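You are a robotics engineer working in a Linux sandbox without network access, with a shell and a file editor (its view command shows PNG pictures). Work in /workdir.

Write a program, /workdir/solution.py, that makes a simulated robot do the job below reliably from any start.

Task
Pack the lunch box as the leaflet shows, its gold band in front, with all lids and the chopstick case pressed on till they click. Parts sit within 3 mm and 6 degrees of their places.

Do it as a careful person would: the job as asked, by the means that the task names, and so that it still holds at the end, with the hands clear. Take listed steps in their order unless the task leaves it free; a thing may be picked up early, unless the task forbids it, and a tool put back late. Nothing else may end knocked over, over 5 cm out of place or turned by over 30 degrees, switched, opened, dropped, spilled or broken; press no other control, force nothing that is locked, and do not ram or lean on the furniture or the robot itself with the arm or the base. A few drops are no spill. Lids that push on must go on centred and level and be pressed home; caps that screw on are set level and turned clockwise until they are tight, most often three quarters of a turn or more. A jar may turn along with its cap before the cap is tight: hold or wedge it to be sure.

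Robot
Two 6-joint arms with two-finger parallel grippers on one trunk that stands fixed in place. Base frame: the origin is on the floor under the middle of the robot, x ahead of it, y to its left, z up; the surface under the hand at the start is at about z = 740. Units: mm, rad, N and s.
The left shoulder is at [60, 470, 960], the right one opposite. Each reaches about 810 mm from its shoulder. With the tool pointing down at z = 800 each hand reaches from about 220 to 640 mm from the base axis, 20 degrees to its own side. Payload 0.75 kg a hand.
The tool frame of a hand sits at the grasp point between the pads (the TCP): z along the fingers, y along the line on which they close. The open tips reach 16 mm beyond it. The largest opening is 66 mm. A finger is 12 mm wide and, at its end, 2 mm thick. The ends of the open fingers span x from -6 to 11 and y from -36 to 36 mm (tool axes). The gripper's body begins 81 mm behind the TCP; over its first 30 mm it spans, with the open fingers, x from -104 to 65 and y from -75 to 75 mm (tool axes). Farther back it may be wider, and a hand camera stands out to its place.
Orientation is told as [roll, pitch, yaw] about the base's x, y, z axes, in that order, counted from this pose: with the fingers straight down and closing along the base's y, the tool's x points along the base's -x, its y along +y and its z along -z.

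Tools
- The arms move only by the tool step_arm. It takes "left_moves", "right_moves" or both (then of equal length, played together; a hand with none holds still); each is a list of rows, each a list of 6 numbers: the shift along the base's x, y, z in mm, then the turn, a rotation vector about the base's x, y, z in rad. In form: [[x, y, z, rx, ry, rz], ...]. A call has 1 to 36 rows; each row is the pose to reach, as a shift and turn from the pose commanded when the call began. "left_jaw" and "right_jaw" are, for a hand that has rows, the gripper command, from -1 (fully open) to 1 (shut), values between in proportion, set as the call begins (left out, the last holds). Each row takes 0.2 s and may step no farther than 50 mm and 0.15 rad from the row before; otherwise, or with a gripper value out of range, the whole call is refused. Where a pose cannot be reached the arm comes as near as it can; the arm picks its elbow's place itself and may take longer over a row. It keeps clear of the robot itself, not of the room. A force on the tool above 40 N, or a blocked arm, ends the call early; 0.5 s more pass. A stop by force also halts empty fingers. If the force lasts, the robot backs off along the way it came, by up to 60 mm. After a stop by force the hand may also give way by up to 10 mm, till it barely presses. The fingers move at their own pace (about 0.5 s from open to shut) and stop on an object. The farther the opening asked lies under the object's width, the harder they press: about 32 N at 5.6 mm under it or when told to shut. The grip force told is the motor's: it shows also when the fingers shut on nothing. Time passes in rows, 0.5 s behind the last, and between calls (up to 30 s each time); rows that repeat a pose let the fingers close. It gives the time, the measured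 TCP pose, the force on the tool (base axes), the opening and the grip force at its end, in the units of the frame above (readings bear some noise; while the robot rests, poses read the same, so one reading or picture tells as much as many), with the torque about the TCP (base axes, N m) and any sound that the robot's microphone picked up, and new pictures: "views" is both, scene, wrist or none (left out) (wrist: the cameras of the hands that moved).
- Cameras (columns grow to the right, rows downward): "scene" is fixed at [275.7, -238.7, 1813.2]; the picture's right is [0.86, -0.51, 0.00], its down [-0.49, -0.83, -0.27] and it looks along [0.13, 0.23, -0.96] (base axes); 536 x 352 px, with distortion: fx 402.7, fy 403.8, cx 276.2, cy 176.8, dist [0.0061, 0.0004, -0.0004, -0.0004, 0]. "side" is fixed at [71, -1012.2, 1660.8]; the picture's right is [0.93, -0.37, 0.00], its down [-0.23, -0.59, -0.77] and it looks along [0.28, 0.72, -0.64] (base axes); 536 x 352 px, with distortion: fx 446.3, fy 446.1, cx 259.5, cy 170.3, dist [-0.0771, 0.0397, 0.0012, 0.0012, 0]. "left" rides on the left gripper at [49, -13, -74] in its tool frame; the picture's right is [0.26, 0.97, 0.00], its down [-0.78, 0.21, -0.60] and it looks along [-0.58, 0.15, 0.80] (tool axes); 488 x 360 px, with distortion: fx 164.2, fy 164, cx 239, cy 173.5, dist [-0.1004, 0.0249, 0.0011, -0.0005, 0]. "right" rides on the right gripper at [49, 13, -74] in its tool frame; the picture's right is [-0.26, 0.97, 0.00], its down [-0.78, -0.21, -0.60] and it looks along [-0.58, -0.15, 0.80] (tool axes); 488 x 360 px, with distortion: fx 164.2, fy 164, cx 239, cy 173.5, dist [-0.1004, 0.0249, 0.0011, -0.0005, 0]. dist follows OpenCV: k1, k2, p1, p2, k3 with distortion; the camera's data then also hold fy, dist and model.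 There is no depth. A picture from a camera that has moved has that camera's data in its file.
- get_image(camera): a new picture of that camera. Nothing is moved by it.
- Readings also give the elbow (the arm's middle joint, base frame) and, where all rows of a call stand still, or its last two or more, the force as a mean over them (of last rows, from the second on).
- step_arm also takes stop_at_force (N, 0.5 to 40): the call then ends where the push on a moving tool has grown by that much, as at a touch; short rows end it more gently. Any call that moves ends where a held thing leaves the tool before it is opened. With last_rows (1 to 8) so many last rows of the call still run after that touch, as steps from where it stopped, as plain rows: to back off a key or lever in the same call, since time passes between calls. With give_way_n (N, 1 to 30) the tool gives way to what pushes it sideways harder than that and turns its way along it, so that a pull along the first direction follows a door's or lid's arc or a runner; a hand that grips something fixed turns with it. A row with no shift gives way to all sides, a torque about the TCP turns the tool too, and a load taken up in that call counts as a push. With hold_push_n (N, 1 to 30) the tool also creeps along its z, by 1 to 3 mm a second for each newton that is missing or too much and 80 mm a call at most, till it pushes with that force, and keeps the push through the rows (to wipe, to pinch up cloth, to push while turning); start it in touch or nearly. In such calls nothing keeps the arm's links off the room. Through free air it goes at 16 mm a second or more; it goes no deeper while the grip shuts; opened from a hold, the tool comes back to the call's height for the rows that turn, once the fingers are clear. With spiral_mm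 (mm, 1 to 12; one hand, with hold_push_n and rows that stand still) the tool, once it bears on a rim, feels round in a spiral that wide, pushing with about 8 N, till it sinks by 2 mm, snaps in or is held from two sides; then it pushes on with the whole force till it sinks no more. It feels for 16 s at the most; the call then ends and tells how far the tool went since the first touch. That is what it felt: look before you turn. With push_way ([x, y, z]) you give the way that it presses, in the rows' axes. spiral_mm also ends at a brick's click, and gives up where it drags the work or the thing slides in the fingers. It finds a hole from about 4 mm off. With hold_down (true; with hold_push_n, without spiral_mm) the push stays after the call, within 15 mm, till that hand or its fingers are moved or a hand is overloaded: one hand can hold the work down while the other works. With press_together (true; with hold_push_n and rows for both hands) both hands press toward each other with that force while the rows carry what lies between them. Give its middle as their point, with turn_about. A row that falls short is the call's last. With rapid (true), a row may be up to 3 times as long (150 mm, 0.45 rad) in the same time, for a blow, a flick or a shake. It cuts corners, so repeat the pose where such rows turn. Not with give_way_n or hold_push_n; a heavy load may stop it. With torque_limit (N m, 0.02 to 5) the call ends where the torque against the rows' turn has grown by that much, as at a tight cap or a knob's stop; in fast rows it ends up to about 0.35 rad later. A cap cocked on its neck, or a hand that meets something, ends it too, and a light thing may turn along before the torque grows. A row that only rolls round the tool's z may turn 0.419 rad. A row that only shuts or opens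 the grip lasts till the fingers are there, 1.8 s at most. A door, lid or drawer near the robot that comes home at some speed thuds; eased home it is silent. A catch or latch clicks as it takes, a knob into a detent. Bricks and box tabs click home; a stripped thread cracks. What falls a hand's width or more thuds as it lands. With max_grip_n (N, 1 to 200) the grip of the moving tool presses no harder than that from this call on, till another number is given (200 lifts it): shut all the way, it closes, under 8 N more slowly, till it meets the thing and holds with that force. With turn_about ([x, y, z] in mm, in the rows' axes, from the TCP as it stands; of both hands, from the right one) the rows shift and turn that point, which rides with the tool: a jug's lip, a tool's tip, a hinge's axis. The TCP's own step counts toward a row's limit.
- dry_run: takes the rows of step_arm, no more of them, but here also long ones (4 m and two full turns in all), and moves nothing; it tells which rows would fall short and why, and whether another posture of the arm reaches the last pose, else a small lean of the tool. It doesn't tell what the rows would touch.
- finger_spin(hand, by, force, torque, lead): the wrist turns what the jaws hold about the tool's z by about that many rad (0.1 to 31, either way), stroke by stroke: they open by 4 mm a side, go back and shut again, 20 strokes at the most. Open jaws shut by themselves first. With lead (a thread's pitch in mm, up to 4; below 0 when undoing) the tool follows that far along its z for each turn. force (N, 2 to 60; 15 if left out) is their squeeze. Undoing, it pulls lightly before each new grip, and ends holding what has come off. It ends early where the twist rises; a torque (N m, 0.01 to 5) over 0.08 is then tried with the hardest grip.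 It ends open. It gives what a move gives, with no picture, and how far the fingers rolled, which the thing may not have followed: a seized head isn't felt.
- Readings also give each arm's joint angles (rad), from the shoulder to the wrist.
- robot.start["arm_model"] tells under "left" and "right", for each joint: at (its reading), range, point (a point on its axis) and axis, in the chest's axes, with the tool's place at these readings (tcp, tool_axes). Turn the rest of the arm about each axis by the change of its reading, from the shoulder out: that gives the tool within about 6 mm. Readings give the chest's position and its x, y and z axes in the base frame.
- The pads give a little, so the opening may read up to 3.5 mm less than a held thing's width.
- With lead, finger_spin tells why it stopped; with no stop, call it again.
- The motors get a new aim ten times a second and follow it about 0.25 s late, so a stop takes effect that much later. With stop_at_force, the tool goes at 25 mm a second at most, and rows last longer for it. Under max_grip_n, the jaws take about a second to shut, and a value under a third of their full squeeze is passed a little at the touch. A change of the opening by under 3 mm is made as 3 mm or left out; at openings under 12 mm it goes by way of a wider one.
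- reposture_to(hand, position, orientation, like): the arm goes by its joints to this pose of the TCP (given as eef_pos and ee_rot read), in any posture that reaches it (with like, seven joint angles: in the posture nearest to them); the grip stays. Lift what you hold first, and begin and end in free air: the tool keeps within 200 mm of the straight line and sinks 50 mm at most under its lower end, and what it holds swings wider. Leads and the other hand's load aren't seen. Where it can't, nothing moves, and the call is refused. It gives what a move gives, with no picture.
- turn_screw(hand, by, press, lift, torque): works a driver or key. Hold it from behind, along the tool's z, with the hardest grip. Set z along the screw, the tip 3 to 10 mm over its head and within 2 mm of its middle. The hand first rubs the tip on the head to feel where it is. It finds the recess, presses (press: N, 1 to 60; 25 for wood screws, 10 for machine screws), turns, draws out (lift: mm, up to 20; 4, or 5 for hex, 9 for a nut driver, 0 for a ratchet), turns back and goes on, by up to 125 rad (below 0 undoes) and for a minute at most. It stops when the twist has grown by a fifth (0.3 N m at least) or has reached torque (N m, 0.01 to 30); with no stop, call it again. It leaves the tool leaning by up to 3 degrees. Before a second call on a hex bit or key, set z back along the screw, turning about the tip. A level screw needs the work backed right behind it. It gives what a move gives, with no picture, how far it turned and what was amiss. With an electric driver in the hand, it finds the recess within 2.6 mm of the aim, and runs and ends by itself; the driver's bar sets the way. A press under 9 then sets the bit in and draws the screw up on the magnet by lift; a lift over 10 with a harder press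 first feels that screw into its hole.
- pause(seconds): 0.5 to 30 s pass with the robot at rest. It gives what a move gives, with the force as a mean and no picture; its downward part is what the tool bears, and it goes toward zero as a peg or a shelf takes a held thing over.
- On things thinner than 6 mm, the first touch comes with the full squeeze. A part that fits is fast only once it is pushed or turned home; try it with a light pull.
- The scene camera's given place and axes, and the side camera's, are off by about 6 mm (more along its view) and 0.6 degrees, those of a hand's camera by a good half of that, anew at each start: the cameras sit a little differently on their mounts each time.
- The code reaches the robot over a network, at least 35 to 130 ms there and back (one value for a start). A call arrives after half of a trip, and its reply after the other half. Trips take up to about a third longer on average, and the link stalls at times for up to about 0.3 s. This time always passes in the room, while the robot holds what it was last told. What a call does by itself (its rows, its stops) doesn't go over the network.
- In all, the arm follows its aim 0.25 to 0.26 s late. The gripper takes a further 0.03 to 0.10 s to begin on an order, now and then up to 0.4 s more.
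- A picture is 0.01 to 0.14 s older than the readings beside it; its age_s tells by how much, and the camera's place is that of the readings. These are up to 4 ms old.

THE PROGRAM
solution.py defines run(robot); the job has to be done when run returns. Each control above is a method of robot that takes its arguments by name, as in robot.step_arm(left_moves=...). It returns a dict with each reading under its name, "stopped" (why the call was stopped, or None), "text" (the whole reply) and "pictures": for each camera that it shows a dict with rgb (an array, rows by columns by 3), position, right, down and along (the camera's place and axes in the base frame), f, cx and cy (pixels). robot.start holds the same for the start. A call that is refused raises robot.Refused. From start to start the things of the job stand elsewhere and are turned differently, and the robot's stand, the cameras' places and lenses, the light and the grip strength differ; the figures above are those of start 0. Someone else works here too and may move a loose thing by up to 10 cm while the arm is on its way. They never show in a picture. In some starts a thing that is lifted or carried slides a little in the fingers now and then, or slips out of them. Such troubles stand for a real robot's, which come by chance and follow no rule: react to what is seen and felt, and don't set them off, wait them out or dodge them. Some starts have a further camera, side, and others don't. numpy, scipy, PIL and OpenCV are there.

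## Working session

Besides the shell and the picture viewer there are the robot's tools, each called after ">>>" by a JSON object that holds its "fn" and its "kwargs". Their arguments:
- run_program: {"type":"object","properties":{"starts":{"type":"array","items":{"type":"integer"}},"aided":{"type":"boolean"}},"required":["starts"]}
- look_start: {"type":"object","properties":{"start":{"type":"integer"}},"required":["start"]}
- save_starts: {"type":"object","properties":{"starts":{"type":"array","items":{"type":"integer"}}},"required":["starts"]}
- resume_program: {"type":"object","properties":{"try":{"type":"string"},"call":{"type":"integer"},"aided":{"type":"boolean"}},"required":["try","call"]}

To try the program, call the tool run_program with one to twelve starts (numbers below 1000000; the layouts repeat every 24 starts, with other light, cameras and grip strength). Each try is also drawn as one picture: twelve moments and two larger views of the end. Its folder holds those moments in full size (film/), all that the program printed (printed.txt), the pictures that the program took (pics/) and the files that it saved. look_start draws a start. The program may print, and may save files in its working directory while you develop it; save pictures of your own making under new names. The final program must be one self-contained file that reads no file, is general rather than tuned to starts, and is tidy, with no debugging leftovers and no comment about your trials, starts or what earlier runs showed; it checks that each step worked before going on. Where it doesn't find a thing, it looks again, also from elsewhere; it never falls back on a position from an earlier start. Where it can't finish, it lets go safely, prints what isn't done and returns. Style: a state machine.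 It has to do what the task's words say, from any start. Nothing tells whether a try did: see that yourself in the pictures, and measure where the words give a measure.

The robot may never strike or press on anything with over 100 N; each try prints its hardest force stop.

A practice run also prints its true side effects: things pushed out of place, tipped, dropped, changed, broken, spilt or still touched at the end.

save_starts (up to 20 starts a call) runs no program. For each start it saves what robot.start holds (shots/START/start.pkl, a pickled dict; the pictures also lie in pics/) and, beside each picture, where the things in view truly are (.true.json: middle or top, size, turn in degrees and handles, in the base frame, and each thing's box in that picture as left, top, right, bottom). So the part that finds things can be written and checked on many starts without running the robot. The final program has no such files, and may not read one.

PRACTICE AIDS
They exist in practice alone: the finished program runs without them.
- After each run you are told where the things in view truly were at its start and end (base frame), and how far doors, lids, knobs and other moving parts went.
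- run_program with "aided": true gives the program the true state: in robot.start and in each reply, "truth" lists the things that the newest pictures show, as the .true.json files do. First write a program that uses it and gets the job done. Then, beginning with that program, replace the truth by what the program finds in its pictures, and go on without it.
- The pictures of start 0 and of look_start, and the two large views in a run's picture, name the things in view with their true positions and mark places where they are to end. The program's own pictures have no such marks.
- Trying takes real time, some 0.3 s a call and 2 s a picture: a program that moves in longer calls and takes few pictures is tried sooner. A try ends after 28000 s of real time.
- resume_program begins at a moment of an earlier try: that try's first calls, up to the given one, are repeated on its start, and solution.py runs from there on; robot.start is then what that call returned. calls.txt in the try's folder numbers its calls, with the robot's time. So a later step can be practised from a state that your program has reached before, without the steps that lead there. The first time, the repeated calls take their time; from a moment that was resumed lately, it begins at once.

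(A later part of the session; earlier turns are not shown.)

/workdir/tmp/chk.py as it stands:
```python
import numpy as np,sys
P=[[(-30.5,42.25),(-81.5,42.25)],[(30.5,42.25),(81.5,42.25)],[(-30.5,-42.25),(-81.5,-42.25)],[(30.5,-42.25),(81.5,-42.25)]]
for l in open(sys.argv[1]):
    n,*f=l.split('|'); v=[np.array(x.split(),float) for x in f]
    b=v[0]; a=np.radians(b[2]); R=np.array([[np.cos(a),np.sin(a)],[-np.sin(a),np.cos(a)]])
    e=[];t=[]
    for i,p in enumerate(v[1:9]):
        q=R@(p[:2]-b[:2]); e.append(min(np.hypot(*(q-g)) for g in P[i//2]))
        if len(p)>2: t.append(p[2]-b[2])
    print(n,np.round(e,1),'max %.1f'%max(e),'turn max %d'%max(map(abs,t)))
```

>>> {"fn": "run_program", "kwargs": {"starts": [412,413,414,415,416,417,418,419,420,421,422,423]}}

```text
start 412: the program ran to its end; ended at 1793 s after 1063 calls; force stops 0; side effects: none; picture: runs/068_start412/film.png
truly, at the start (base frame, mm): lunch box middle [497.0, -27.0, 767.0], turned -84.0 degrees; long divider middle [623.0, 255.0, 767.0], turned -94.0 degrees; short divider middle [575.0, 258.0, 767.0], turned -94.0 degrees; small croquette middle [346.0, 319.0, 757.0], turned -87.0 degrees; small croquette middle [426.0, 323.0, 757.0], turned -87.0 degrees; chicken bite middle [350.0, 250.0, 760.0], turned -87.0 degrees; chicken bite middle [430.0, 254.0, 760.0], turned -87.0 degrees; rice roll slice middle [354.0, 183.0, 755.0], turned -87.0 degrees; rice roll slice middle [434.0, 187.0, 755.0], turned -87.0 degrees; kimchi cup middle [320.0, 85.0, 754.0], turned -48.0 degrees; kimchi cup middle [298.0, -277.0, 754.0], turned 59.0 degrees; cup lid middle [317.0, -51.0, 745.0], turned 74.0 degrees; cup lid middle [315.0, -195.0, 745.0], turned -100.0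 degrees; lunch box lid middle [514.0, -308.0, 757.0], turned -97.0 degrees; chopstick case middle [370.0, -336.0, 749.0], turned -86.0 degrees; steel food tray middle [390.0, 253.0, 745.0], turned -87.0 degrees
truly, at the end (base frame, mm): lunch box middle [326.0, 9.0, 767.0], turned -90.0 degrees; long divider middle [325.0, 9.0, 767.0], turned -90.0 degrees; short divider middle [326.0, 9.0, 767.0], turned 0.0 degrees; small croquette middle [368.0, 91.0, 757.0], turned -91.0 degrees; small croquette middle [368.0, 38.0, 757.0], turned -90.0 degrees; chicken bite middle [369.0, -21.0, 760.0], turned -90.0 degrees; chicken bite middle [370.0, -74.0, 760.0], turned -89.0 degrees; rice roll slice middle [283.0, 91.0, 755.0], turned -90.0 degrees; rice roll slice middle [284.0, 38.0, 755.0], turned -93.0 degrees; kimchi cup middle [284.0, -21.0, 758.0], turned -16.0 degrees; kimchi cup middle [283.0, -72.0, 758.0], turned 149.0 degrees; cup lid middle [284.0, -21.0, 771.0], turned 119.0 degrees; cup lid middle [283.0, -72.0, 771.0], turned -24.0 degrees; lunch box lid middle [326.0, 9.0, 804.0], turned -90.0 degrees; chopstick case middle [326.0, 9.0, 824.0], turned -90.0 degrees; steel food tray middle [390.0, 253.0, 745.0], turned -87.0 degrees
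truly, parts that move: pizza box left lid wing turns from 90 (shut) to 0 (open) degrees: 0 at the start, 0 to 0 on the way, 0 at the end; pizza box lid flap turns from 90 (shut) to 0 (open) degrees: 0 at the start, 0 to 0 on the way, 0 at the end

start 413: the program ran to its end; ended at 2032 s after 1213 calls; force stops 0; side effects: none; picture: runs/068_start413/film.png
truly, at the start (base frame, mm): lunch box middle [448.0, -130.0, 767.0], turned -90.0 degrees; long divider middle [580.0, 155.0, 767.0], turned -92.0 degrees; short divider middle [532.0, 157.0, 767.0], turned -92.0 degrees; small croquette middle [310.0, 182.0, 757.0], turned -92.0 degrees; small croquette middle [390.0, 180.0, 757.0], turned -92.0 degrees; chicken bite middle [309.0, 113.0, 760.0], turned -92.0 degrees; chicken bite middle [389.0, 111.0, 760.0], turned -92.0 degrees; rice roll slice middle [307.0, 46.0, 755.0], turned -92.0 degrees; rice roll slice middle [387.0, 44.0, 755.0], turned -92.0 degrees; kimchi cup middle [297.0, -106.0, 754.0], turned 132.0 degrees; kimchi cup middle [265.0, -364.0, 754.0], turned 58.0 degrees; cup lid middle [256.0, -182.0, 745.0], turned -78.0 degrees; cup lid middle [263.0, -292.0, 745.0], turned -78.0 degrees; lunch box lid middle [479.0, -360.0, 757.0], turned 1.0 degrees; chopstick case middle [333.0, -425.0, 749.0], turned -90.0 degrees; steel food tray middle [349.0, 113.0, 745.0], turned -92.0 degrees
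truly, at the end (base frame, mm): lunch box middle [303.0, -93.0, 767.0], turned -95.0 degrees; long divider middle [303.0, -92.0, 767.0], turned -95.0 degrees; short divider middle [303.0, -93.0, 767.0], turned -5.0 degrees; small croquette middle [348.0, -67.0, 757.0], turned -95.0 degrees; small croquette middle [351.0, -16.0, 757.0], turned -95.0 degrees; chicken bite middle [337.0, -177.0, 760.0], turned -98.0 degrees; chicken bite middle [343.0, -126.0, 760.0], turned -95.0 degrees; rice roll slice middle [268.0, -8.0, 755.0], turned -95.0 degrees; rice roll slice middle [264.0, -59.0, 755.0], turned -95.0 degrees; kimchi cup middle [258.0, -120.0, 758.0], turned -152.0 degrees; kimchi cup middle [254.0, -170.0, 758.0], turned 117.0 degrees; cup lid middle [258.0, -120.0, 771.0], turned 41.0 degrees; cup lid middle [254.0, -170.0, 771.0], turned 12.0 degrees; lunch box lid middle [303.0, -93.0, 804.0], turned 85.0 degrees; chopstick case middle [303.0, -93.0, 824.0], turned -96.0 degrees; pizza box lid flap middle [408.0, -580.0, 741.0], turned to 0.0 degrees (shut 90.0, open 0.0)
truly, parts that move: pizza box lid flap turns from 90 (shut) to 0 (open) degrees: 0 at the start, 0 to 0 on the way, 0 at the end

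start 414: the program ran to its end; ended at 1978 s after 1244 calls; force stops 0; side effects: none; picture: runs/068_start414/film.png
truly, at the start (base frame, mm): lunch box middle [590.0, -92.0, 767.0], turned -95.0 degrees; long divider middle [653.0, 161.0, 767.0], turned -101.0 degrees; short divider middle [606.0, 170.0, 767.0], turned -101.0 degrees; small croquette middle [388.0, 241.0, 757.0], turned -82.0 degrees; small croquette middle [467.0, 252.0, 757.0], turned -82.0 degrees; chicken bite middle [398.0, 172.0, 760.0], turned -82.0 degrees; chicken bite middle [477.0, 184.0, 760.0], turned -82.0 degrees; rice roll slice middle [407.0, 106.0, 755.0], turned -82.0 degrees; rice roll slice middle [487.0, 117.0, 755.0], turned -82.0 degrees; kimchi cup middle [449.0, 9.0, 754.0], turned -152.0 degrees; kimchi cup middle [437.0, -60.0, 754.0], turned 172.0 degrees; cup lid middle [422.0, -147.0, 745.0], turned -91.0 degrees; cup lid middle [412.0, -242.0, 745.0], turned -87.0 degrees; lunch box lid middle [566.0, -370.0, 757.0], turned -90.0 degrees; chopstick case middle [385.0, -382.0, 749.0], turned -65.0 degrees; steel food tray middle [437.0, 179.0, 745.0], turned -82.0 degrees
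truly, at the end (base frame, mm): lunch box middle [379.0, -68.0, 767.0], turned -91.0 degrees; long divider middle [379.0, -68.0, 767.0], turned -91.0 degrees; short divider middle [379.0, -68.0, 767.0], turned -1.0 degrees; small croquette middle [420.0, -39.0, 757.0], turned -90.0 degrees; small croquette middle [421.0, 13.0, 757.0], turned -91.0 degrees; chicken bite middle [421.0, -99.0, 760.0], turned -90.0 degrees; chicken bite middle [420.0, -151.0, 760.0], turned -92.0 degrees; rice roll slice middle [338.0, -38.0, 755.0], turned -90.0 degrees; rice roll slice middle [337.0, 14.0, 755.0], turned -90.0 degrees; kimchi cup middle [337.0, -97.0, 758.0], turned -109.0 degrees; kimchi cup middle [335.0, -150.0, 758.0], turned -147.0 degrees; cup lid middle [337.0, -97.0, 771.0], turned -15.0 degrees; cup lid middle [335.0, -150.0, 771.0], turned -28.0 degrees; lunch box lid middle [379.0, -68.0, 804.0], turned -91.0 degrees; chopstick case middle [379.0, -68.0, 824.0], turned 90.0 degrees; pizza box left lid wing middle [412.0, -627.0, 741.0], turned to 0.0 degrees (shut 90.0, open 0.0)
truly, parts that move: pizza box left lid wing turns from 90 (shut) to 0 (open) degrees: 0 at the start, 0 to 0 on the way, 0 at the end; pizza box lid flap turns from 90 (shut) to 0 (open) degrees: 0 at the start, 0 to 0 on the way, 0 at the end

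start 415: the program ran to its end; ended at 1867 s after 1184 calls; force stops 0; side effects: none; picture: runs/068_start415/film.png
truly, at the start (base frame, mm): lunch box middle [462.0, -33.0, 767.0], turned -92.0 degrees; long divider middle [529.0, 234.0, 767.0], turned -95.0 degrees; short divider middle [481.0, 238.0, 767.0], turned -95.0 degrees; small croquette middle [306.0, 300.0, 757.0], turned -99.0 degrees; small croquette middle [385.0, 287.0, 757.0], turned -99.0 degrees; chicken bite middle [295.0, 232.0, 760.0], turned -99.0 degrees; chicken bite middle [374.0, 219.0, 760.0], turned -99.0 degrees; rice roll slice middle [284.0, 166.0, 755.0], turned -99.0 degrees; rice roll slice middle [363.0, 153.0, 755.0], turned -99.0 degrees; kimchi cup middle [259.0, -22.0, 754.0], turned -60.0 degrees; kimchi cup middle [297.0, 53.0, 754.0], turned 122.0 degrees; cup lid middle [254.0, -103.0, 745.0], turned -56.0 degrees; cup lid middle [330.0, -170.0, 745.0], turned -173.0 degrees; lunch box lid middle [465.0, -289.0, 757.0], turned -90.0 degrees; chopstick case middle [286.0, -327.0, 749.0], turned -75.0 degrees; steel food tray middle [335.0, 226.0, 745.0], turned -99.0 degrees
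truly, at the end (base frame, mm): lunch box middle [286.0, -10.0, 767.0], turned -96.0 degrees; long divider middle [287.0, -10.0, 767.0], turned -96.0 degrees; short divider middle [286.0, -11.0, 767.0], turned -6.0 degrees; small croquette middle [331.0, 14.0, 757.0], turned -97.0 degrees; small croquette middle [337.0, 66.0, 757.0], turned -95.0 degrees; chicken bite middle [320.0, -96.0, 760.0], turned -96.0 degrees; chicken bite middle [326.0, -45.0, 760.0], turned -95.0 degrees; rice roll slice middle [253.0, 74.0, 755.0], turned -97.0 degrees; rice roll slice middle [248.0, 24.0, 755.0], turned -97.0 degrees; kimchi cup middle [241.0, -35.0, 758.0], turned 19.0 degrees; kimchi cup middle [235.0, -86.0, 758.0], turned 138.0 degrees; cup lid middle [241.0, -35.0, 771.0], turned 26.0 degrees; cup lid middle [235.0, -86.0, 771.0], turned 83.0 degrees; lunch box lid middle [286.0, -10.0, 804.0], turned -96.0 degrees; chopstick case middle [286.0, -10.0, 824.0], turned -97.0 degrees; pizza box lid flap middle [408.0, -480.0, 741.0], turned to 0.0 degrees (shut 90.0, open 0.0)
truly, parts that move: pizza box lid flap turns from 90 (shut) to 0 (open) degrees: 0 at the start, 0 to 0 on the way, 0 at the end

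start 416: the program ran to its end; ended at 1781 s after 1077 calls; force stops 0; side effects: none; picture: runs/068_start416/film.png
truly, at the start (base frame, mm): lunch box middle [548.0, -34.0, 767.0], turned -91.0 degrees; long divider middle [611.0, 241.0, 767.0], turned -100.0 degrees; short divider middle [563.0, 249.0, 767.0], turned -100.0 degrees; small croquette middle [309.0, 320.0, 757.0], turned -91.0 degrees; small croquette middle [389.0, 318.0, 757.0], turned -91.0 degrees; chicken bite middle [309.0, 250.0, 760.0], turned -91.0 degrees; chicken bite middle [389.0, 249.0, 760.0], turned -91.0 degrees; rice roll slice middle [308.0, 183.0, 755.0], turned -91.0 degrees; rice roll slice middle [388.0, 182.0, 755.0], turned -91.0 degrees; kimchi cup middle [382.0, -11.0, 754.0], turned -131.0 degrees; kimchi cup middle [382.0, 69.0, 754.0], turned 6.0 degrees; cup lid middle [299.0, -92.0, 745.0], turned -75.0 degrees; cup lid middle [374.0, -140.0, 745.0], turned -111.0 degrees; lunch box lid middle [538.0, -304.0, 757.0], turned -82.0 degrees; chopstick case middle [344.0, -352.0, 749.0], turned -115.0 degrees; steel food tray middle [349.0, 251.0, 745.0], turned -91.0 degrees
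truly, at the end (base frame, mm): lunch box middle [327.0, 15.0, 767.0], turned -90.0 degrees; long divider middle [328.0, 16.0, 767.0], turned -90.0 degrees; short divider middle [327.0, 15.0, 767.0], turned 0.0 degrees; small croquette middle [369.0, 97.0, 757.0], turned -90.0 degrees; small croquette middle [369.0, 45.0, 757.0], turned -90.0 degrees; chicken bite middle [370.0, -15.0, 760.0], turned -91.0 degrees; chicken bite middle [370.0, -68.0, 760.0], turned -88.0 degrees; rice roll slice middle [285.0, 96.0, 755.0], turned -90.0 degrees; rice roll slice middle [284.0, 45.0, 755.0], turned -90.0 degrees; kimchi cup middle [285.0, -14.0, 758.0], turned -101.0 degrees; kimchi cup middle [285.0, -67.0, 758.0], turned 34.0 degrees; cup lid middle [285.0, -67.0, 771.0], turned 44.0 degrees; cup lid middle [285.0, -14.0, 771.0], turned -36.0 degrees; lunch box lid middle [327.0, 15.0, 804.0], turned -90.0 degrees; chopstick case middle [327.0, 15.0, 824.0], turned -90.0 degrees; steel food tray middle [349.0, 251.0, 745.0], turned -91.0 degrees
truly, parts that move: pizza box left lid wing turns from 90 (shut) to 0 (open) degrees: 0 at the start, 0 to 0 on the way, 0 at the end; pizza box lid flap turns from 90 (shut) to 0 (open) degrees: 0 at the start, 0 to 0 on the way, 0 at the end

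start 417: the program ran to its end; ended at 1869 s after 1121 calls; force stops 0; side effects: none; picture: runs/068_start417/film.png
truly, at the start (base frame, mm): lunch box middle [448.0, 20.0, 767.0], turned -90.0 degrees; long divider middle [515.0, 282.0, 767.0], turned -82.0 degrees; short divider middle [468.0, 276.0, 767.0], turned -82.0 degrees; small croquette middle [269.0, 342.0, 757.0], turned -83.0 degrees; small croquette middle [349.0, 352.0, 757.0], turned -83.0 degrees; chicken bite middle [279.0, 274.0, 760.0], turned -83.0 degrees; chicken bite middle [358.0, 284.0, 760.0], turned -83.0 degrees; rice roll slice middle [287.0, 207.0, 755.0], turned -83.0 degrees; rice roll slice middle [367.0, 217.0, 755.0], turned -83.0 degrees; kimchi cup middle [592.0, 98.0, 754.0], turned 165.0 degrees; kimchi cup middle [233.0, -200.0, 754.0], turned 63.0 degrees; cup lid middle [282.0, -30.0, 745.0], turned 63.0 degrees; cup lid middle [298.0, -124.0, 745.0], turned 149.0 degrees; lunch box lid middle [487.0, -251.0, 757.0], turned -88.0 degrees; chopstick case middle [317.0, -275.0, 749.0], turned -77.0 degrees; steel food tray middle [318.0, 280.0, 745.0], turned -83.0 degrees
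truly, at the end (base frame, mm): lunch box middle [303.0, 29.0, 767.0], turned -90.0 degrees; long divider middle [302.0, 29.0, 767.0], turned -90.0 degrees; short divider middle [303.0, 28.0, 767.0], turned 0.0 degrees; small croquette middle [346.0, 59.0, 757.0], turned -91.0 degrees; small croquette middle [345.0, 110.0, 757.0], turned -90.0 degrees; chicken bite middle [344.0, -52.0, 760.0], turned -93.0 degrees; chicken bite middle [345.0, 0.0, 760.0], turned -89.0 degrees; rice roll slice middle [261.0, 111.0, 755.0], turned -91.0 degrees; rice roll slice middle [261.0, 59.0, 755.0], turned -90.0 degrees; kimchi cup middle [260.0, -53.0, 758.0], turned 106.0 degrees; kimchi cup middle [260.0, -1.0, 758.0], turned 154.0 degrees; cup lid middle [260.0, -53.0, 771.0], turned 62.0 degrees; cup lid middle [260.0, -1.0, 771.0], turned -167.0 degrees; lunch box lid middle [303.0, 29.0, 804.0], turned -90.0 degrees; chopstick case middle [303.0, 29.0, 824.0], turned -90.0 degrees; steel food tray middle [318.0, 280.0, 745.0], turned -83.0 degrees
truly, parts that move: pizza box left lid wing turns from 90 (shut) to 0 (open) degrees: 0 at the start, 0 to 0 on the way, 0 at the end; pizza box lid flap turns from 90 (shut) to 0 (open) degrees: 0 at the start, 0 to 0 on the way, 0 at the end

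start 418: the program ran to its end; ended at 2430 s after 1488 calls; force stops 0; side effects: none; picture: runs/068_start418/film.png
truly, at the start (base frame, mm): lunch box middle [423.0, -122.0, 767.0], turned -90.0 degrees; long divider middle [552.0, 130.0, 767.0], turned -102.0 degrees; short divider middle [505.0, 140.0, 767.0], turned -102.0 degrees; small croquette middle [309.0, 222.0, 757.0], turned -86.0 degrees; small croquette middle [389.0, 228.0, 757.0], turned -86.0 degrees; chicken bite middle [315.0, 153.0, 760.0], turned -86.0 degrees; chicken bite middle [395.0, 159.0, 760.0], turned -86.0 degrees; rice roll slice middle [320.0, 87.0, 755.0], turned -86.0 degrees; rice roll slice middle [400.0, 92.0, 755.0], turned -86.0 degrees; kimchi cup middle [267.0, -6.0, 754.0], turned -3.0 degrees; kimchi cup middle [249.0, -112.0, 754.0], turned -117.0 degrees; cup lid middle [255.0, -197.0, 745.0], turned -112.0 degrees; cup lid middle [279.0, -276.0, 745.0], turned -109.0 degrees; lunch box lid middle [482.0, -387.0, 757.0], turned -97.0 degrees; chopstick case middle [298.0, -422.0, 749.0], turned -58.0 degrees; steel food tray middle [355.0, 157.0, 745.0], turned -86.0 degrees
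truly, at the end (base frame, mm): lunch box middle [298.0, -84.0, 767.0], turned -91.0 degrees; long divider middle [298.0, -85.0, 767.0], turned -91.0 degrees; short divider middle [298.0, -85.0, 767.0], turned -1.0 degrees; small croquette middle [339.0, -55.0, 757.0], turned -91.0 degrees; small croquette middle [341.0, -3.0, 757.0], turned -91.0 degrees; chicken bite middle [338.0, -168.0, 760.0], turned -91.0 degrees; chicken bite middle [340.0, -117.0, 760.0], turned -90.0 degrees; rice roll slice middle [258.0, -1.0, 755.0], turned -91.0 degrees; rice roll slice middle [257.0, -53.0, 755.0], turned -92.0 degrees; kimchi cup middle [255.0, -114.0, 758.0], turned 67.0 degrees; kimchi cup middle [255.0, -165.0, 758.0], turned -29.0 degrees; cup lid middle [255.0, -114.0, 771.0], turned 8.0 degrees; cup lid middle [255.0, -165.0, 771.0], turned -19.0 degrees; lunch box lid middle [298.0, -84.0, 804.0], turned -91.0 degrees; chopstick case middle [298.0, -84.0, 824.0], turned 89.0 degrees; pizza box lid flap middle [408.0, -579.0, 741.0], turned to 0.0 degrees (shut 90.0, open 0.0)
truly, parts that move: pizza box lid flap turns from 90 (shut) to 0 (open) degrees: 0 at the start, 0 to 0 on the way, 0 at the end

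start 419: the program ran to its end; ended at 2471 s after 1532 calls; force stops 0; side effects: none; picture: runs/068_start419/film.png
truly, at the start (base frame, mm): lunch box middle [548.0, -22.0, 767.0], turned -79.0 degrees; long divider middle [636.0, 250.0, 767.0], turned -83.0 degrees; short divider middle [589.0, 243.0, 767.0], turned -83.0 degrees; small croquette middle [397.0, 314.0, 757.0], turned -95.0 degrees; small croquette middle [477.0, 307.0, 757.0], turned -95.0 degrees; chicken bite middle [392.0, 246.0, 760.0], turned -95.0 degrees; chicken bite middle [471.0, 238.0, 760.0], turned -95.0 degrees; rice roll slice middle [385.0, 179.0, 755.0], turned -95.0 degrees; rice roll slice middle [465.0, 171.0, 755.0], turned -95.0 degrees; kimchi cup middle [357.0, -24.0, 754.0], turned 68.0 degrees; kimchi cup middle [362.0, 69.0, 754.0], turned 110.0 degrees; cup lid middle [343.0, -113.0, 745.0], turned -81.0 degrees; cup lid middle [357.0, -189.0, 745.0], turned -69.0 degrees; lunch box lid middle [581.0, -300.0, 757.0], turned -102.0 degrees; chopstick case middle [391.0, -340.0, 749.0], turned -111.0 degrees; steel food tray middle [431.0, 243.0, 745.0], turned -95.0 degrees
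truly, at the end (base frame, mm): lunch box middle [377.0, 6.0, 767.0], turned -90.0 degrees; long divider middle [376.0, 5.0, 767.0], turned -90.0 degrees; short divider middle [377.0, 6.0, 767.0], turned 0.0 degrees; small croquette middle [418.0, 36.0, 757.0], turned -91.0 degrees; small croquette middle [419.0, 87.0, 757.0], turned -90.0 degrees; chicken bite middle [420.0, -77.0, 760.0], turned -91.0 degrees; chicken bite middle [419.0, -25.0, 760.0], turned -89.0 degrees; rice roll slice middle [336.0, 87.0, 755.0], turned -90.0 degrees; rice roll slice middle [335.0, 36.0, 755.0], turned -91.0 degrees; kimchi cup middle [336.0, -24.0, 758.0], turned 98.0 degrees; kimchi cup middle [335.0, -77.0, 758.0], turned 135.0 degrees; cup lid middle [335.0, -77.0, 771.0], turned -11.0 degrees; cup lid middle [336.0, -24.0, 771.0], turned -8.0 degrees; lunch box lid middle [377.0, 6.0, 804.0], turned -90.0 degrees; chopstick case middle [377.0, 6.0, 824.0], turned -90.0 degrees; steel food tray middle [431.0, 243.0, 745.0], turned -95.0 degrees
truly, parts that move: pizza box left lid wing turns from 90 (shut) to 0 (open) degrees: 0 at the start, 0 to 0 on the way, 0 at the end; pizza box lid flap turns from 90 (shut) to 0 (open) degrees: 0 at the start, 0 to 0 on the way, 0 at the end

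start 420: the program ran to its end; ended at 2330 s after 1403 calls; force stops 0; side effects: none; picture: runs/068_start420/film.png
truly, at the start (base frame, mm): lunch box middle [514.0, -86.0, 767.0], turned -90.0 degrees; long divider middle [669.0, 179.0, 767.0], turned -90.0 degrees; short divider middle [621.0, 180.0, 767.0], turned -90.0 degrees; small croquette middle [379.0, 234.0, 757.0], turned -83.0 degrees; small croquette middle [458.0, 243.0, 757.0], turned -83.0 degrees; chicken bite middle [388.0, 165.0, 760.0], turned -83.0 degrees; chicken bite middle [467.0, 175.0, 760.0], turned -83.0 degrees; rice roll slice middle [396.0, 99.0, 755.0], turned -83.0 degrees; rice roll slice middle [476.0, 108.0, 755.0], turned -83.0 degrees; kimchi cup middle [375.0, -31.0, 754.0], turned 129.0 degrees; kimchi cup middle [344.0, -315.0, 754.0], turned -126.0 degrees; cup lid middle [373.0, -124.0, 745.0], turned -89.0 degrees; cup lid middle [347.0, -215.0, 745.0], turned -73.0 degrees; lunch box lid middle [564.0, -347.0, 757.0], turned -94.0 degrees; chopstick case middle [431.0, -370.0, 749.0], turned -93.0 degrees; steel food tray middle [428.0, 171.0, 745.0], turned -83.0 degrees
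truly, at the end (base frame, mm): lunch box middle [379.0, -87.0, 767.0], turned -91.0 degrees; long divider middle [380.0, -87.0, 767.0], turned -91.0 degrees; short divider middle [379.0, -87.0, 767.0], turned -1.0 degrees; small croquette middle [421.0, -58.0, 757.0], turned -92.0 degrees; small croquette middle [422.0, -6.0, 757.0], turned -92.0 degrees; chicken bite middle [421.0, -118.0, 760.0], turned -92.0 degrees; chicken bite middle [420.0, -169.0, 760.0], turned -92.0 degrees; rice roll slice middle [339.0, -55.0, 755.0], turned -92.0 degrees; rice roll slice middle [339.0, -3.0, 755.0], turned -92.0 degrees; kimchi cup middle [336.0, -117.0, 758.0], turned 158.0 degrees; kimchi cup middle [336.0, -167.0, 758.0], turned -51.0 degrees; cup lid middle [336.0, -117.0, 771.0], turned -44.0 degrees; cup lid middle [336.0, -167.0, 771.0], turned 18.0 degrees; lunch box lid middle [379.0, -87.0, 804.0], turned -91.0 degrees; chopstick case middle [379.0, -87.0, 824.0], turned -91.0 degrees; pizza box left lid wing middle [412.0, -627.0, 741.0], turned to 0.0 degrees (shut 90.0, open 0.0)
truly, parts that move: pizza box left lid wing turns from 90 (shut) to 0 (open) degrees: 0 at the start, 0 to 0 on the way, 0 at the end; pizza box lid flap turns from 90 (shut) to 0 (open) degrees: 0 at the start, 0 to 0 on the way, 0 at the end

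start 421: the program ran to its end; ended at 1879 s after 1180 calls; force stops 0; side effects: none; picture: runs/068_start421/film.png
truly, at the start (base frame, mm): lunch box middle [470.0, 73.0, 767.0], turned -83.0 degrees; long divider middle [564.0, 338.0, 767.0], turned -87.0 degrees; short divider middle [516.0, 336.0, 767.0], turned -87.0 degrees; small croquette middle [308.0, 409.0, 757.0], turned -101.0 degrees; small croquette middle [386.0, 393.0, 757.0], turned -101.0 degrees; chicken bite middle [295.0, 341.0, 760.0], turned -101.0 degrees; chicken bite middle [373.0, 325.0, 760.0], turned -101.0 degrees; rice roll slice middle [282.0, 276.0, 755.0], turned -101.0 degrees; rice roll slice middle [360.0, 260.0, 755.0], turned -101.0 degrees; kimchi cup middle [313.0, 103.0, 754.0], turned 123.0 degrees; kimchi cup middle [226.0, 52.0, 754.0], turned 98.0 degrees; cup lid middle [315.0, 21.0, 745.0], turned -104.0 degrees; cup lid middle [254.0, -89.0, 745.0], turned -86.0 degrees; lunch box lid middle [485.0, -224.0, 757.0], turned 83.0 degrees; chopstick case middle [283.0, -248.0, 749.0], turned -124.0 degrees; steel food tray middle [334.0, 334.0, 745.0], turned -101.0 degrees
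truly, at the end (base frame, mm): lunch box middle [301.0, 32.0, 767.0], turned -89.0 degrees; long divider middle [302.0, 32.0, 767.0], turned -89.0 degrees; short divider middle [301.0, 31.0, 767.0], turned 0.0 degrees; small croquette middle [343.0, 113.0, 757.0], turned -90.0 degrees; small croquette middle [341.0, 62.0, 757.0], turned -89.0 degrees; chicken bite middle [344.0, 1.0, 760.0], turned -92.0 degrees; chicken bite middle [346.0, -50.0, 760.0], turned -89.0 degrees; rice roll slice middle [259.0, 113.0, 755.0], turned -90.0 degrees; rice roll slice middle [259.0, 62.0, 755.0], turned -90.0 degrees; kimchi cup middle [260.0, 0.0, 758.0], turned 154.0 degrees; kimchi cup middle [259.0, -48.0, 758.0], turned -156.0 degrees; cup lid middle [260.0, 0.0, 771.0], turned -74.0 degrees; cup lid middle [259.0, -48.0, 771.0], turned 5.0 degrees; lunch box lid middle [301.0, 32.0, 804.0], turned 91.0 degrees; chopstick case middle [301.0, 32.0, 824.0], turned -90.0 degrees; steel food tray middle [334.0, 334.0, 745.0], turned -101.0 degrees
truly, parts that move: pizza box left lid wing turns from 90 (shut) to 0 (open) degrees: 0 at the start, 0 to 0 on the way, 0 at the end; pizza box lid flap turns from 90 (shut) to 0 (open) degrees: 0 at the start, 0 to 0 on the way, 0 at the end

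start 422: the program ran to its end; ended at 2099 s after 1246 calls; force stops 0; side effects: none; picture: runs/068_start422/film.png
truly, at the start (base frame, mm): lunch box middle [436.0, 22.0, 767.0], turned -86.0 degrees; long divider middle [538.0, 286.0, 767.0], turned -86.0 degrees; short divider middle [490.0, 283.0, 767.0], turned -86.0 degrees; small croquette middle [316.0, 353.0, 757.0], turned -98.0 degrees; small croquette middle [395.0, 341.0, 757.0], turned -98.0 degrees; chicken bite middle [307.0, 284.0, 760.0], turned -98.0 degrees; chicken bite middle [386.0, 273.0, 760.0], turned -98.0 degrees; rice roll slice middle [297.0, 218.0, 755.0], turned -98.0 degrees; rice roll slice middle [376.0, 206.0, 755.0], turned -98.0 degrees; kimchi cup middle [288.0, 125.0, 754.0], turned 90.0 degrees; kimchi cup middle [224.0, 97.0, 754.0], turned -167.0 degrees; cup lid middle [274.0, 20.0, 745.0], turned -71.0 degrees; cup lid middle [287.0, -108.0, 745.0], turned 94.0 degrees; lunch box lid middle [545.0, -258.0, 757.0], turned -94.0 degrees; chopstick case middle [412.0, -278.0, 749.0], turned -94.0 degrees; divider holder middle [514.0, 285.0, 747.0], turned -86.0 degrees
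truly, at the end (base frame, mm): lunch box middle [298.0, 26.0, 767.0], turned -90.0 degrees; long divider middle [299.0, 26.0, 767.0], turned -90.0 degrees; short divider middle [298.0, 25.0, 767.0], turned 0.0 degrees; small croquette middle [340.0, 55.0, 757.0], turned -90.0 degrees; small croquette middle [340.0, 107.0, 757.0], turned -90.0 degrees; chicken bite middle [341.0, -5.0, 760.0], turned -90.0 degrees; chicken bite middle [340.0, -57.0, 760.0], turned -90.0 degrees; rice roll slice middle [255.0, 108.0, 755.0], turned -90.0 degrees; rice roll slice middle [256.0, 57.0, 755.0], turned -90.0 degrees; kimchi cup middle [256.0, -55.0, 758.0], turned 105.0 degrees; kimchi cup middle [255.0, -6.0, 758.0], turned -79.0 degrees; cup lid middle [255.0, -6.0, 771.0], turned 19.0 degrees; cup lid middle [256.0, -55.0, 771.0], turned -170.0 degrees; lunch box lid middle [298.0, 26.0, 804.0], turned -90.0 degrees; chopstick case middle [298.0, 26.0, 824.0], turned -90.0 degrees; pizza box left lid wing middle [313.0, -527.0, 741.0], turned to 0.0 degrees (shut 90.0, open 0.0)
truly, parts that move: pizza box left lid wing turns from 90 (shut) to 0 (open) degrees: 0 at the start, 0 to 0 on the way, 0 at the end; pizza box lid flap turns from 90 (shut) to 0 (open) degrees: 0 at the start, 0 to 0 on the way, 0 at the end

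start 423: the program ran to its end; ended at 1794 s after 1066 calls; force stops 0; side effects: none; picture: runs/068_start423/film.png
truly, at the start (base frame, mm): lunch box middle [448.0, -80.0, 767.0], turned -90.0 degrees; long divider middle [535.0, 184.0, 767.0], turned -87.0 degrees; short divider middle [487.0, 182.0, 767.0], turned -87.0 degrees; small croquette middle [300.0, 230.0, 757.0], turned -88.0 degrees; small croquette middle [380.0, 232.0, 757.0], turned -88.0 degrees; chicken bite middle [303.0, 161.0, 760.0], turned -88.0 degrees; chicken bite middle [383.0, 163.0, 760.0], turned -88.0 degrees; rice roll slice middle [306.0, 94.0, 755.0], turned -88.0 degrees; rice roll slice middle [386.0, 96.0, 755.0], turned -88.0 degrees; kimchi cup middle [247.0, -334.0, 754.0], turned 101.0 degrees; kimchi cup middle [278.0, -19.0, 754.0], turned 65.0 degrees; cup lid middle [251.0, -126.0, 745.0], turned -111.0 degrees; cup lid middle [252.0, -227.0, 745.0], turned -58.0 degrees; lunch box lid middle [475.0, -363.0, 757.0], turned -88.0 degrees; chopstick case middle [337.0, -357.0, 749.0], turned -90.0 degrees; steel food tray middle [343.0, 163.0, 745.0], turned -88.0 degrees
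truly, at the end (base frame, mm): lunch box middle [303.0, -74.0, 767.0], turned -91.0 degrees; long divider middle [304.0, -74.0, 767.0], turned -91.0 degrees; short divider middle [304.0, -74.0, 767.0], turned -1.0 degrees; small croquette middle [345.0, 6.0, 757.0], turned -91.0 degrees; small croquette middle [345.0, -45.0, 757.0], turned -92.0 degrees; chicken bite middle [344.0, -156.0, 760.0], turned -92.0 degrees; chicken bite middle [345.0, -105.0, 760.0], turned -91.0 degrees; rice roll slice middle [262.0, 8.0, 755.0], turned -92.0 degrees; rice roll slice middle [261.0, -43.0, 755.0], turned -91.0 degrees; kimchi cup middle [260.0, -155.0, 758.0], turned -170.0 degrees; kimchi cup middle [261.0, -104.0, 758.0], turned 153.0 degrees; cup lid middle [260.0, -155.0, 771.0], turned 9.0 degrees; cup lid middle [261.0, -104.0, 771.0], turned 31.0 degrees; lunch box lid middle [303.0, -74.0, 804.0], turned -91.0 degrees; chopstick case middle [303.0, -74.0, 824.0], turned -91.0 degrees; pizza box lid flap middle [408.0, -530.0, 741.0], turned to 0.0 degrees (shut 90.0, open 0.0)
truly, parts that move: pizza box lid flap turns from 90 (shut) to 0 (open) degrees: 0 at the start, 0 to 0 on the way, 0 at the end
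```

```bash
cd /workdir/runs; for r in 068_*; do echo "$r: $(grep reposture $r/calls.txt | tail -n +3 | awk '{printf "%s(%ss) ",$1,$2}') printed: $(cat $r/printed.txt | tr '\n' ' ' | cut -c1-300)"; done; sed -n 864,880p 067_start403/calls.txt | tr '\n' ';'; echo; sed -n 980,996p 067_start403/calls.txt | tr '\n' ';'; ls 067_start403/pics | head -5
```

```text
068_start412:  printed: 
068_start413: 184(360.7s)  printed: 
068_start414:  printed: 
068_start415:  printed: 
068_start416:  printed: 
068_start417:  printed: 
068_start418:  printed: 
068_start419: 641(1046.6s) 854(1399.4s)  printed: 
068_start420:  printed: 
068_start421:  printed: 
068_start422:  printed: 
068_start423:  printed: 
864 1482.0 s get_image;865 1483.4 s step_arm;866 1485.6 s step_arm;867 1487.4 s step_arm;868 1491.3 s step_arm;869 1493.1 s step_arm;870 1494.7 s step_arm;871 1498.5 s step_arm;872 1500.0 s step_arm;873 1501.6 s step_arm;874 1502.5 s reposture_to;875 1508.3 s step_arm;876 1511.9 s step_arm;877 1513.0 s pause;878 1513.2 s get_image;879 1516.8 s step_arm;880 1520.3 s step_arm;
980 1688.1 s pause;981 1688.2 s get_image;982 1689.5 s step_arm;983 1691.7 s step_arm;984 1693.6 s step_arm;985 1697.4 s step_arm;986 1699.2 s step_arm;987 1701.6 s step_arm;988 1703.2 s step_arm;989 1704.8 s step_arm;990 1705.7 s reposture_to;991 1709.5 s step_arm;992 1710.6 s pause;993 1710.8 s get_image;994 1714.4 s step_arm;995 1715.5 s pause;996 1715.7 s get_image;000_left.json
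000_left.png
000_right.json
000_right.png
000_scene.json
```

```bash
cd /workdir/tmp; cat > e068.txt <<'E'
412|326 9 -90|368 91 -91|368 38 -90|369 -21 -90|370 -74 -89|283 91 -90|284 38 -93|284 -21|283 -72
413|303 -93 -95|348 -67 -95|351 -16 -95|337 -177 -98|343 -126 -95|268 -8 -95|264 -59 -95|258 -120|254 -170
414|379 -68 -91|420 -39 -90|421 13 -91|421 -99 -90|420 -151 -92|338 -38 -90|337 14 -90|337 -97|335 -150
415|286 -10 -96|331 14 -97|337 66 -95|320 -96 -96|326 -45 -95|253 74 -97|248 24 -97|241 -35|235 -86
416|327 15 -90|369 97 -90|369 45 -90|370 -15 -91|370 -68 -88|285 96 -90|284 45 -90|285 -14|285 -67
417|303 29 -90|346 59 -91|345 110 -90|344 -52 -93|345 0 -89|261 111 -91|261 59 -90|260 -53|260 -1
418|298 -84 -91|339 -55 -91|341 -3 -91|338 -168 -91|340 -117 -90|258 -1 -91|257 -53 -92|255 -114|255 -165
419|377 6 -90|418 36 -91|419 87 -90|420 -77 -91|419 -25 -89|336 87 -90|335 36 -91|336 -24|335 -77
420|379 -87 -91|421 -58 -92|422 -6 -92|421 -118 -92|420 -169 -92|339 -55 -92|339 -3 -92|336 -117|336 -167
421|301 32 -89|343 113 -90|341 62 -89|344 1 -92|346 -50 -89|259 113 -90|259 62 -90|260 0|259 -48
422|298 26 -90|340 55 -90|340 107 -90|341 -5 -90|340 -57 -90|255 108 -90|256 57 -90|256 -55|255 -6
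423|303 -74 -91|345 6 -91|345 -45 -92|344 -156 -92|345 -105 -91|262 8 -92|261 -43 -91|260 -155|261 -104
E
python chk.py e068.txt; md5sum ../solution.py ../final.py; cd ../runs; ls 067_start403/pics | sed -n '6,12p'; ls 067_start403/pics | tail -3; for r in 068_start413:184 068_start419:641 068_start419:854; do echo $r; n=${r#*:}; sed -n "$((n-14)),$((n+8))p" ${r%:*}/calls.txt | awk '{printf "%s:%s:%s ",$1,$2,substr($4,1,4)}'; echo; done
```

```text
412 [0.6 1.5 0.9 2.3 0.9 1.5 0.6 0.9] max 2.3 turn max 3
413 [0.7 1.3 1.3 1.2 0.1 0.4 0.4 0.5] max 1.3 turn max 3
414 [1.9 1.7 0.4 0.8 1.4 1.2 1.1 1.3] max 1.9 turn max 1
415 [1.9 0.8 0.7 1.2 1.6 1.1 0.9 0.8] max 1.9 turn max 1
416 [0.6 0.6 0.9 1.7 0.6 0.9 1.5 0.6] max 1.7 turn max 2
417 [0.9 0.6 1.3 1.5 0.6 0.6 0.9 0.9] max 1.5 turn max 3
418 [1.9 0.7 2.  1.8 1.1 0.7 0.3 0.7] max 2.0 turn max 1
419 [1.3 0.6 1.7 0.6 1.3 0.6 1.3 1.5] max 1.7 turn max 1
420 [1.1 0.7 0.4 0.3 1.9 2.  0.3 1. ] max 2.0 turn max 1
421 [1.7 2.1 1.3 1.8 1.7 0.8 1.  2.5] max 2.5 turn max 3
422 [1.5 0.6 0.9 1.5 0.9 0.6 0.6 1.7] max 1.7 turn max 0
423 [1.8 1.1 0.3 0.4 0.3 0.4 0.7 0.8] max 1.8 turn max 1
79a23112f269f59f1344e8bf6d27a76b  ../solution.py
79a23112f269f59f1344e8bf6d27a76b  ../final.py
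000_scene.png
000_side.json
000_side.png
008_left.json
008_left.png
013_left.json
013_left.png
982_left.png
985_left.json
985_left.png
068_start413:184
170:339.1:step 171:340.9:step 172:342.0:paus 173:342.1:get_ 174:344.6:step 175:346.8:step 176:347.9:paus 177:348.0:get_ 178:349.9:step 179:352.1:step 180:354.4:step 181:356.8:step 182:358.2:step 183:359.8:step 184:360.7:repo 185:363.5:step 186:364.6:paus 187:364.7:get_ 188:367.4:step 189:368.5:paus 190:368.6:get_ 191:371.1:step 192:372.2:paus 
068_start419:641
627:1025.4:step 628:1026.5:paus 629:1026.5:get_ 630:1028.2:step 631:1029.3:paus 632:1029.4:get_ 633:1030.7:step 634:1032.8:step 635:1034.8:step 636:1038.6:step 637:1040.4:step 638:1042.5:step 639:1043.8:step 640:1045.8:step 641:1046.6:repo 642:1050.0:step 643:1051.0:paus 644:1051.1:get_ 645:1053.9:step 646:1055.0:paus 647:1055.0:get_ 648:1057.6:step 649:1058.7:paus 
068_start419:854
840:1373.3:paus 841:1373.4:get_ 842:1374.7:step 843:1376.9:step 844:1379.0:step 845:1381.2:step 846:1383.4:step 847:1385.2:step 848:1388.9:step 849:1390.7:step 850:1392.3:step 851:1395.6:step 852:1397.0:step 853:1398.6:step 854:1399.4:repo 855:1402.3:step 856:1403.4:paus 857:1403.5:get_ 858:1405.7:step 859:1406.7:paus 860:1406.8:get_ 861:1409.4:step 862:1410.5:paus 
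```

```bash
cd /workdir/runs; python - <<'P'
import glob,os,cv2,numpy as np
rows=[]
for run,n in (('067_start403',874),('067_start403',990),('068_start413',184),('068_start419',641),('068_start419',854)):
    f=sorted((int(os.path.basename(p).split('_')[0]),p) for p in glob.glob(f'{run}/pics/*.png'))
    calls=[int(l.split()[0]) for l in open(f'{run}/calls.txt') if 'get_image' in l]
    f=[x for x in f if x[0]>0]
    assert len(f)==len(calls),(len(f),len(calls))
    k=sum(c<n for c in calls)
    ims=[]
    for j in (k-1,k,k+1,k+4):
        im=cv2.resize(cv2.imread(f[j][1]),(366,270)); cv2.putText(im,f'{run[-3:]} call {calls[j]}',(4,14),0,0.45,(0,255,255),1); ims.append(im)
    rows.append(np.hstack(ims))
cv2.imwrite('../tmp/stops.png',np.vstack(rows))
P
```

```text
(no output)
```

View /workdir/tmp/stops.png

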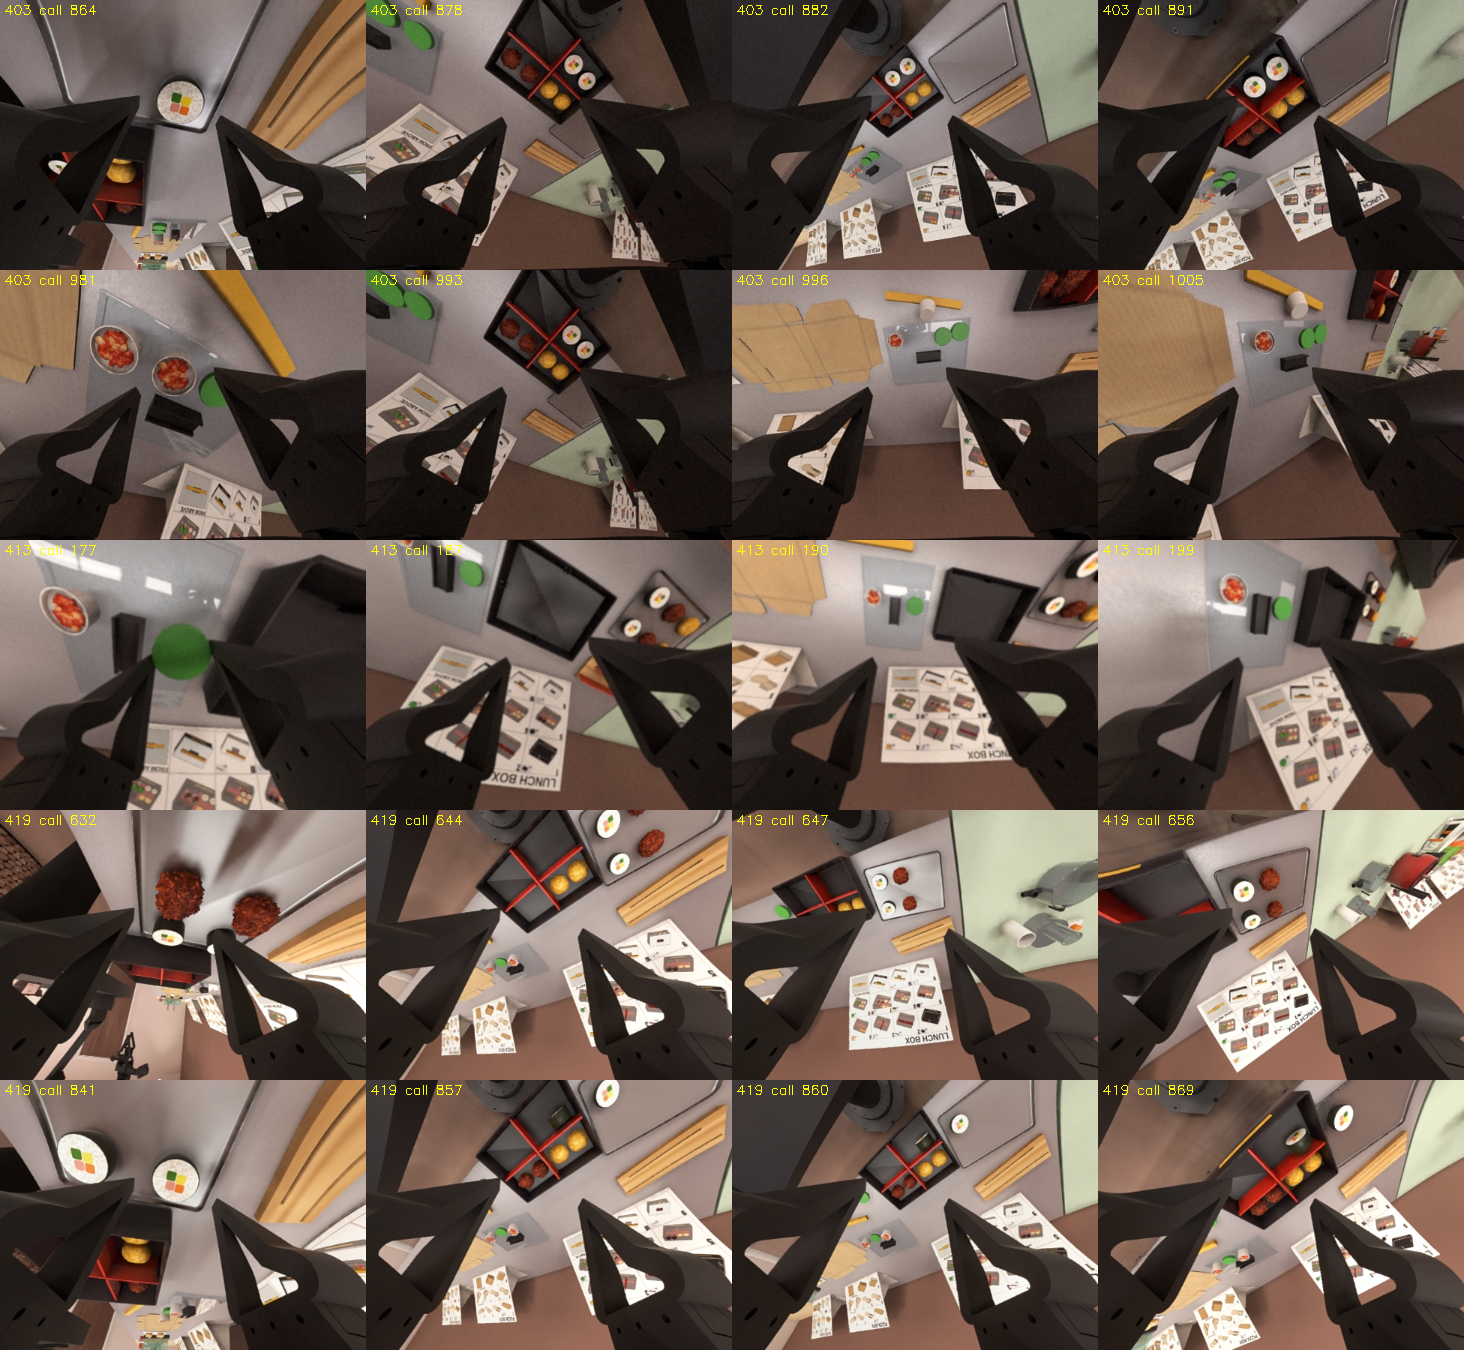

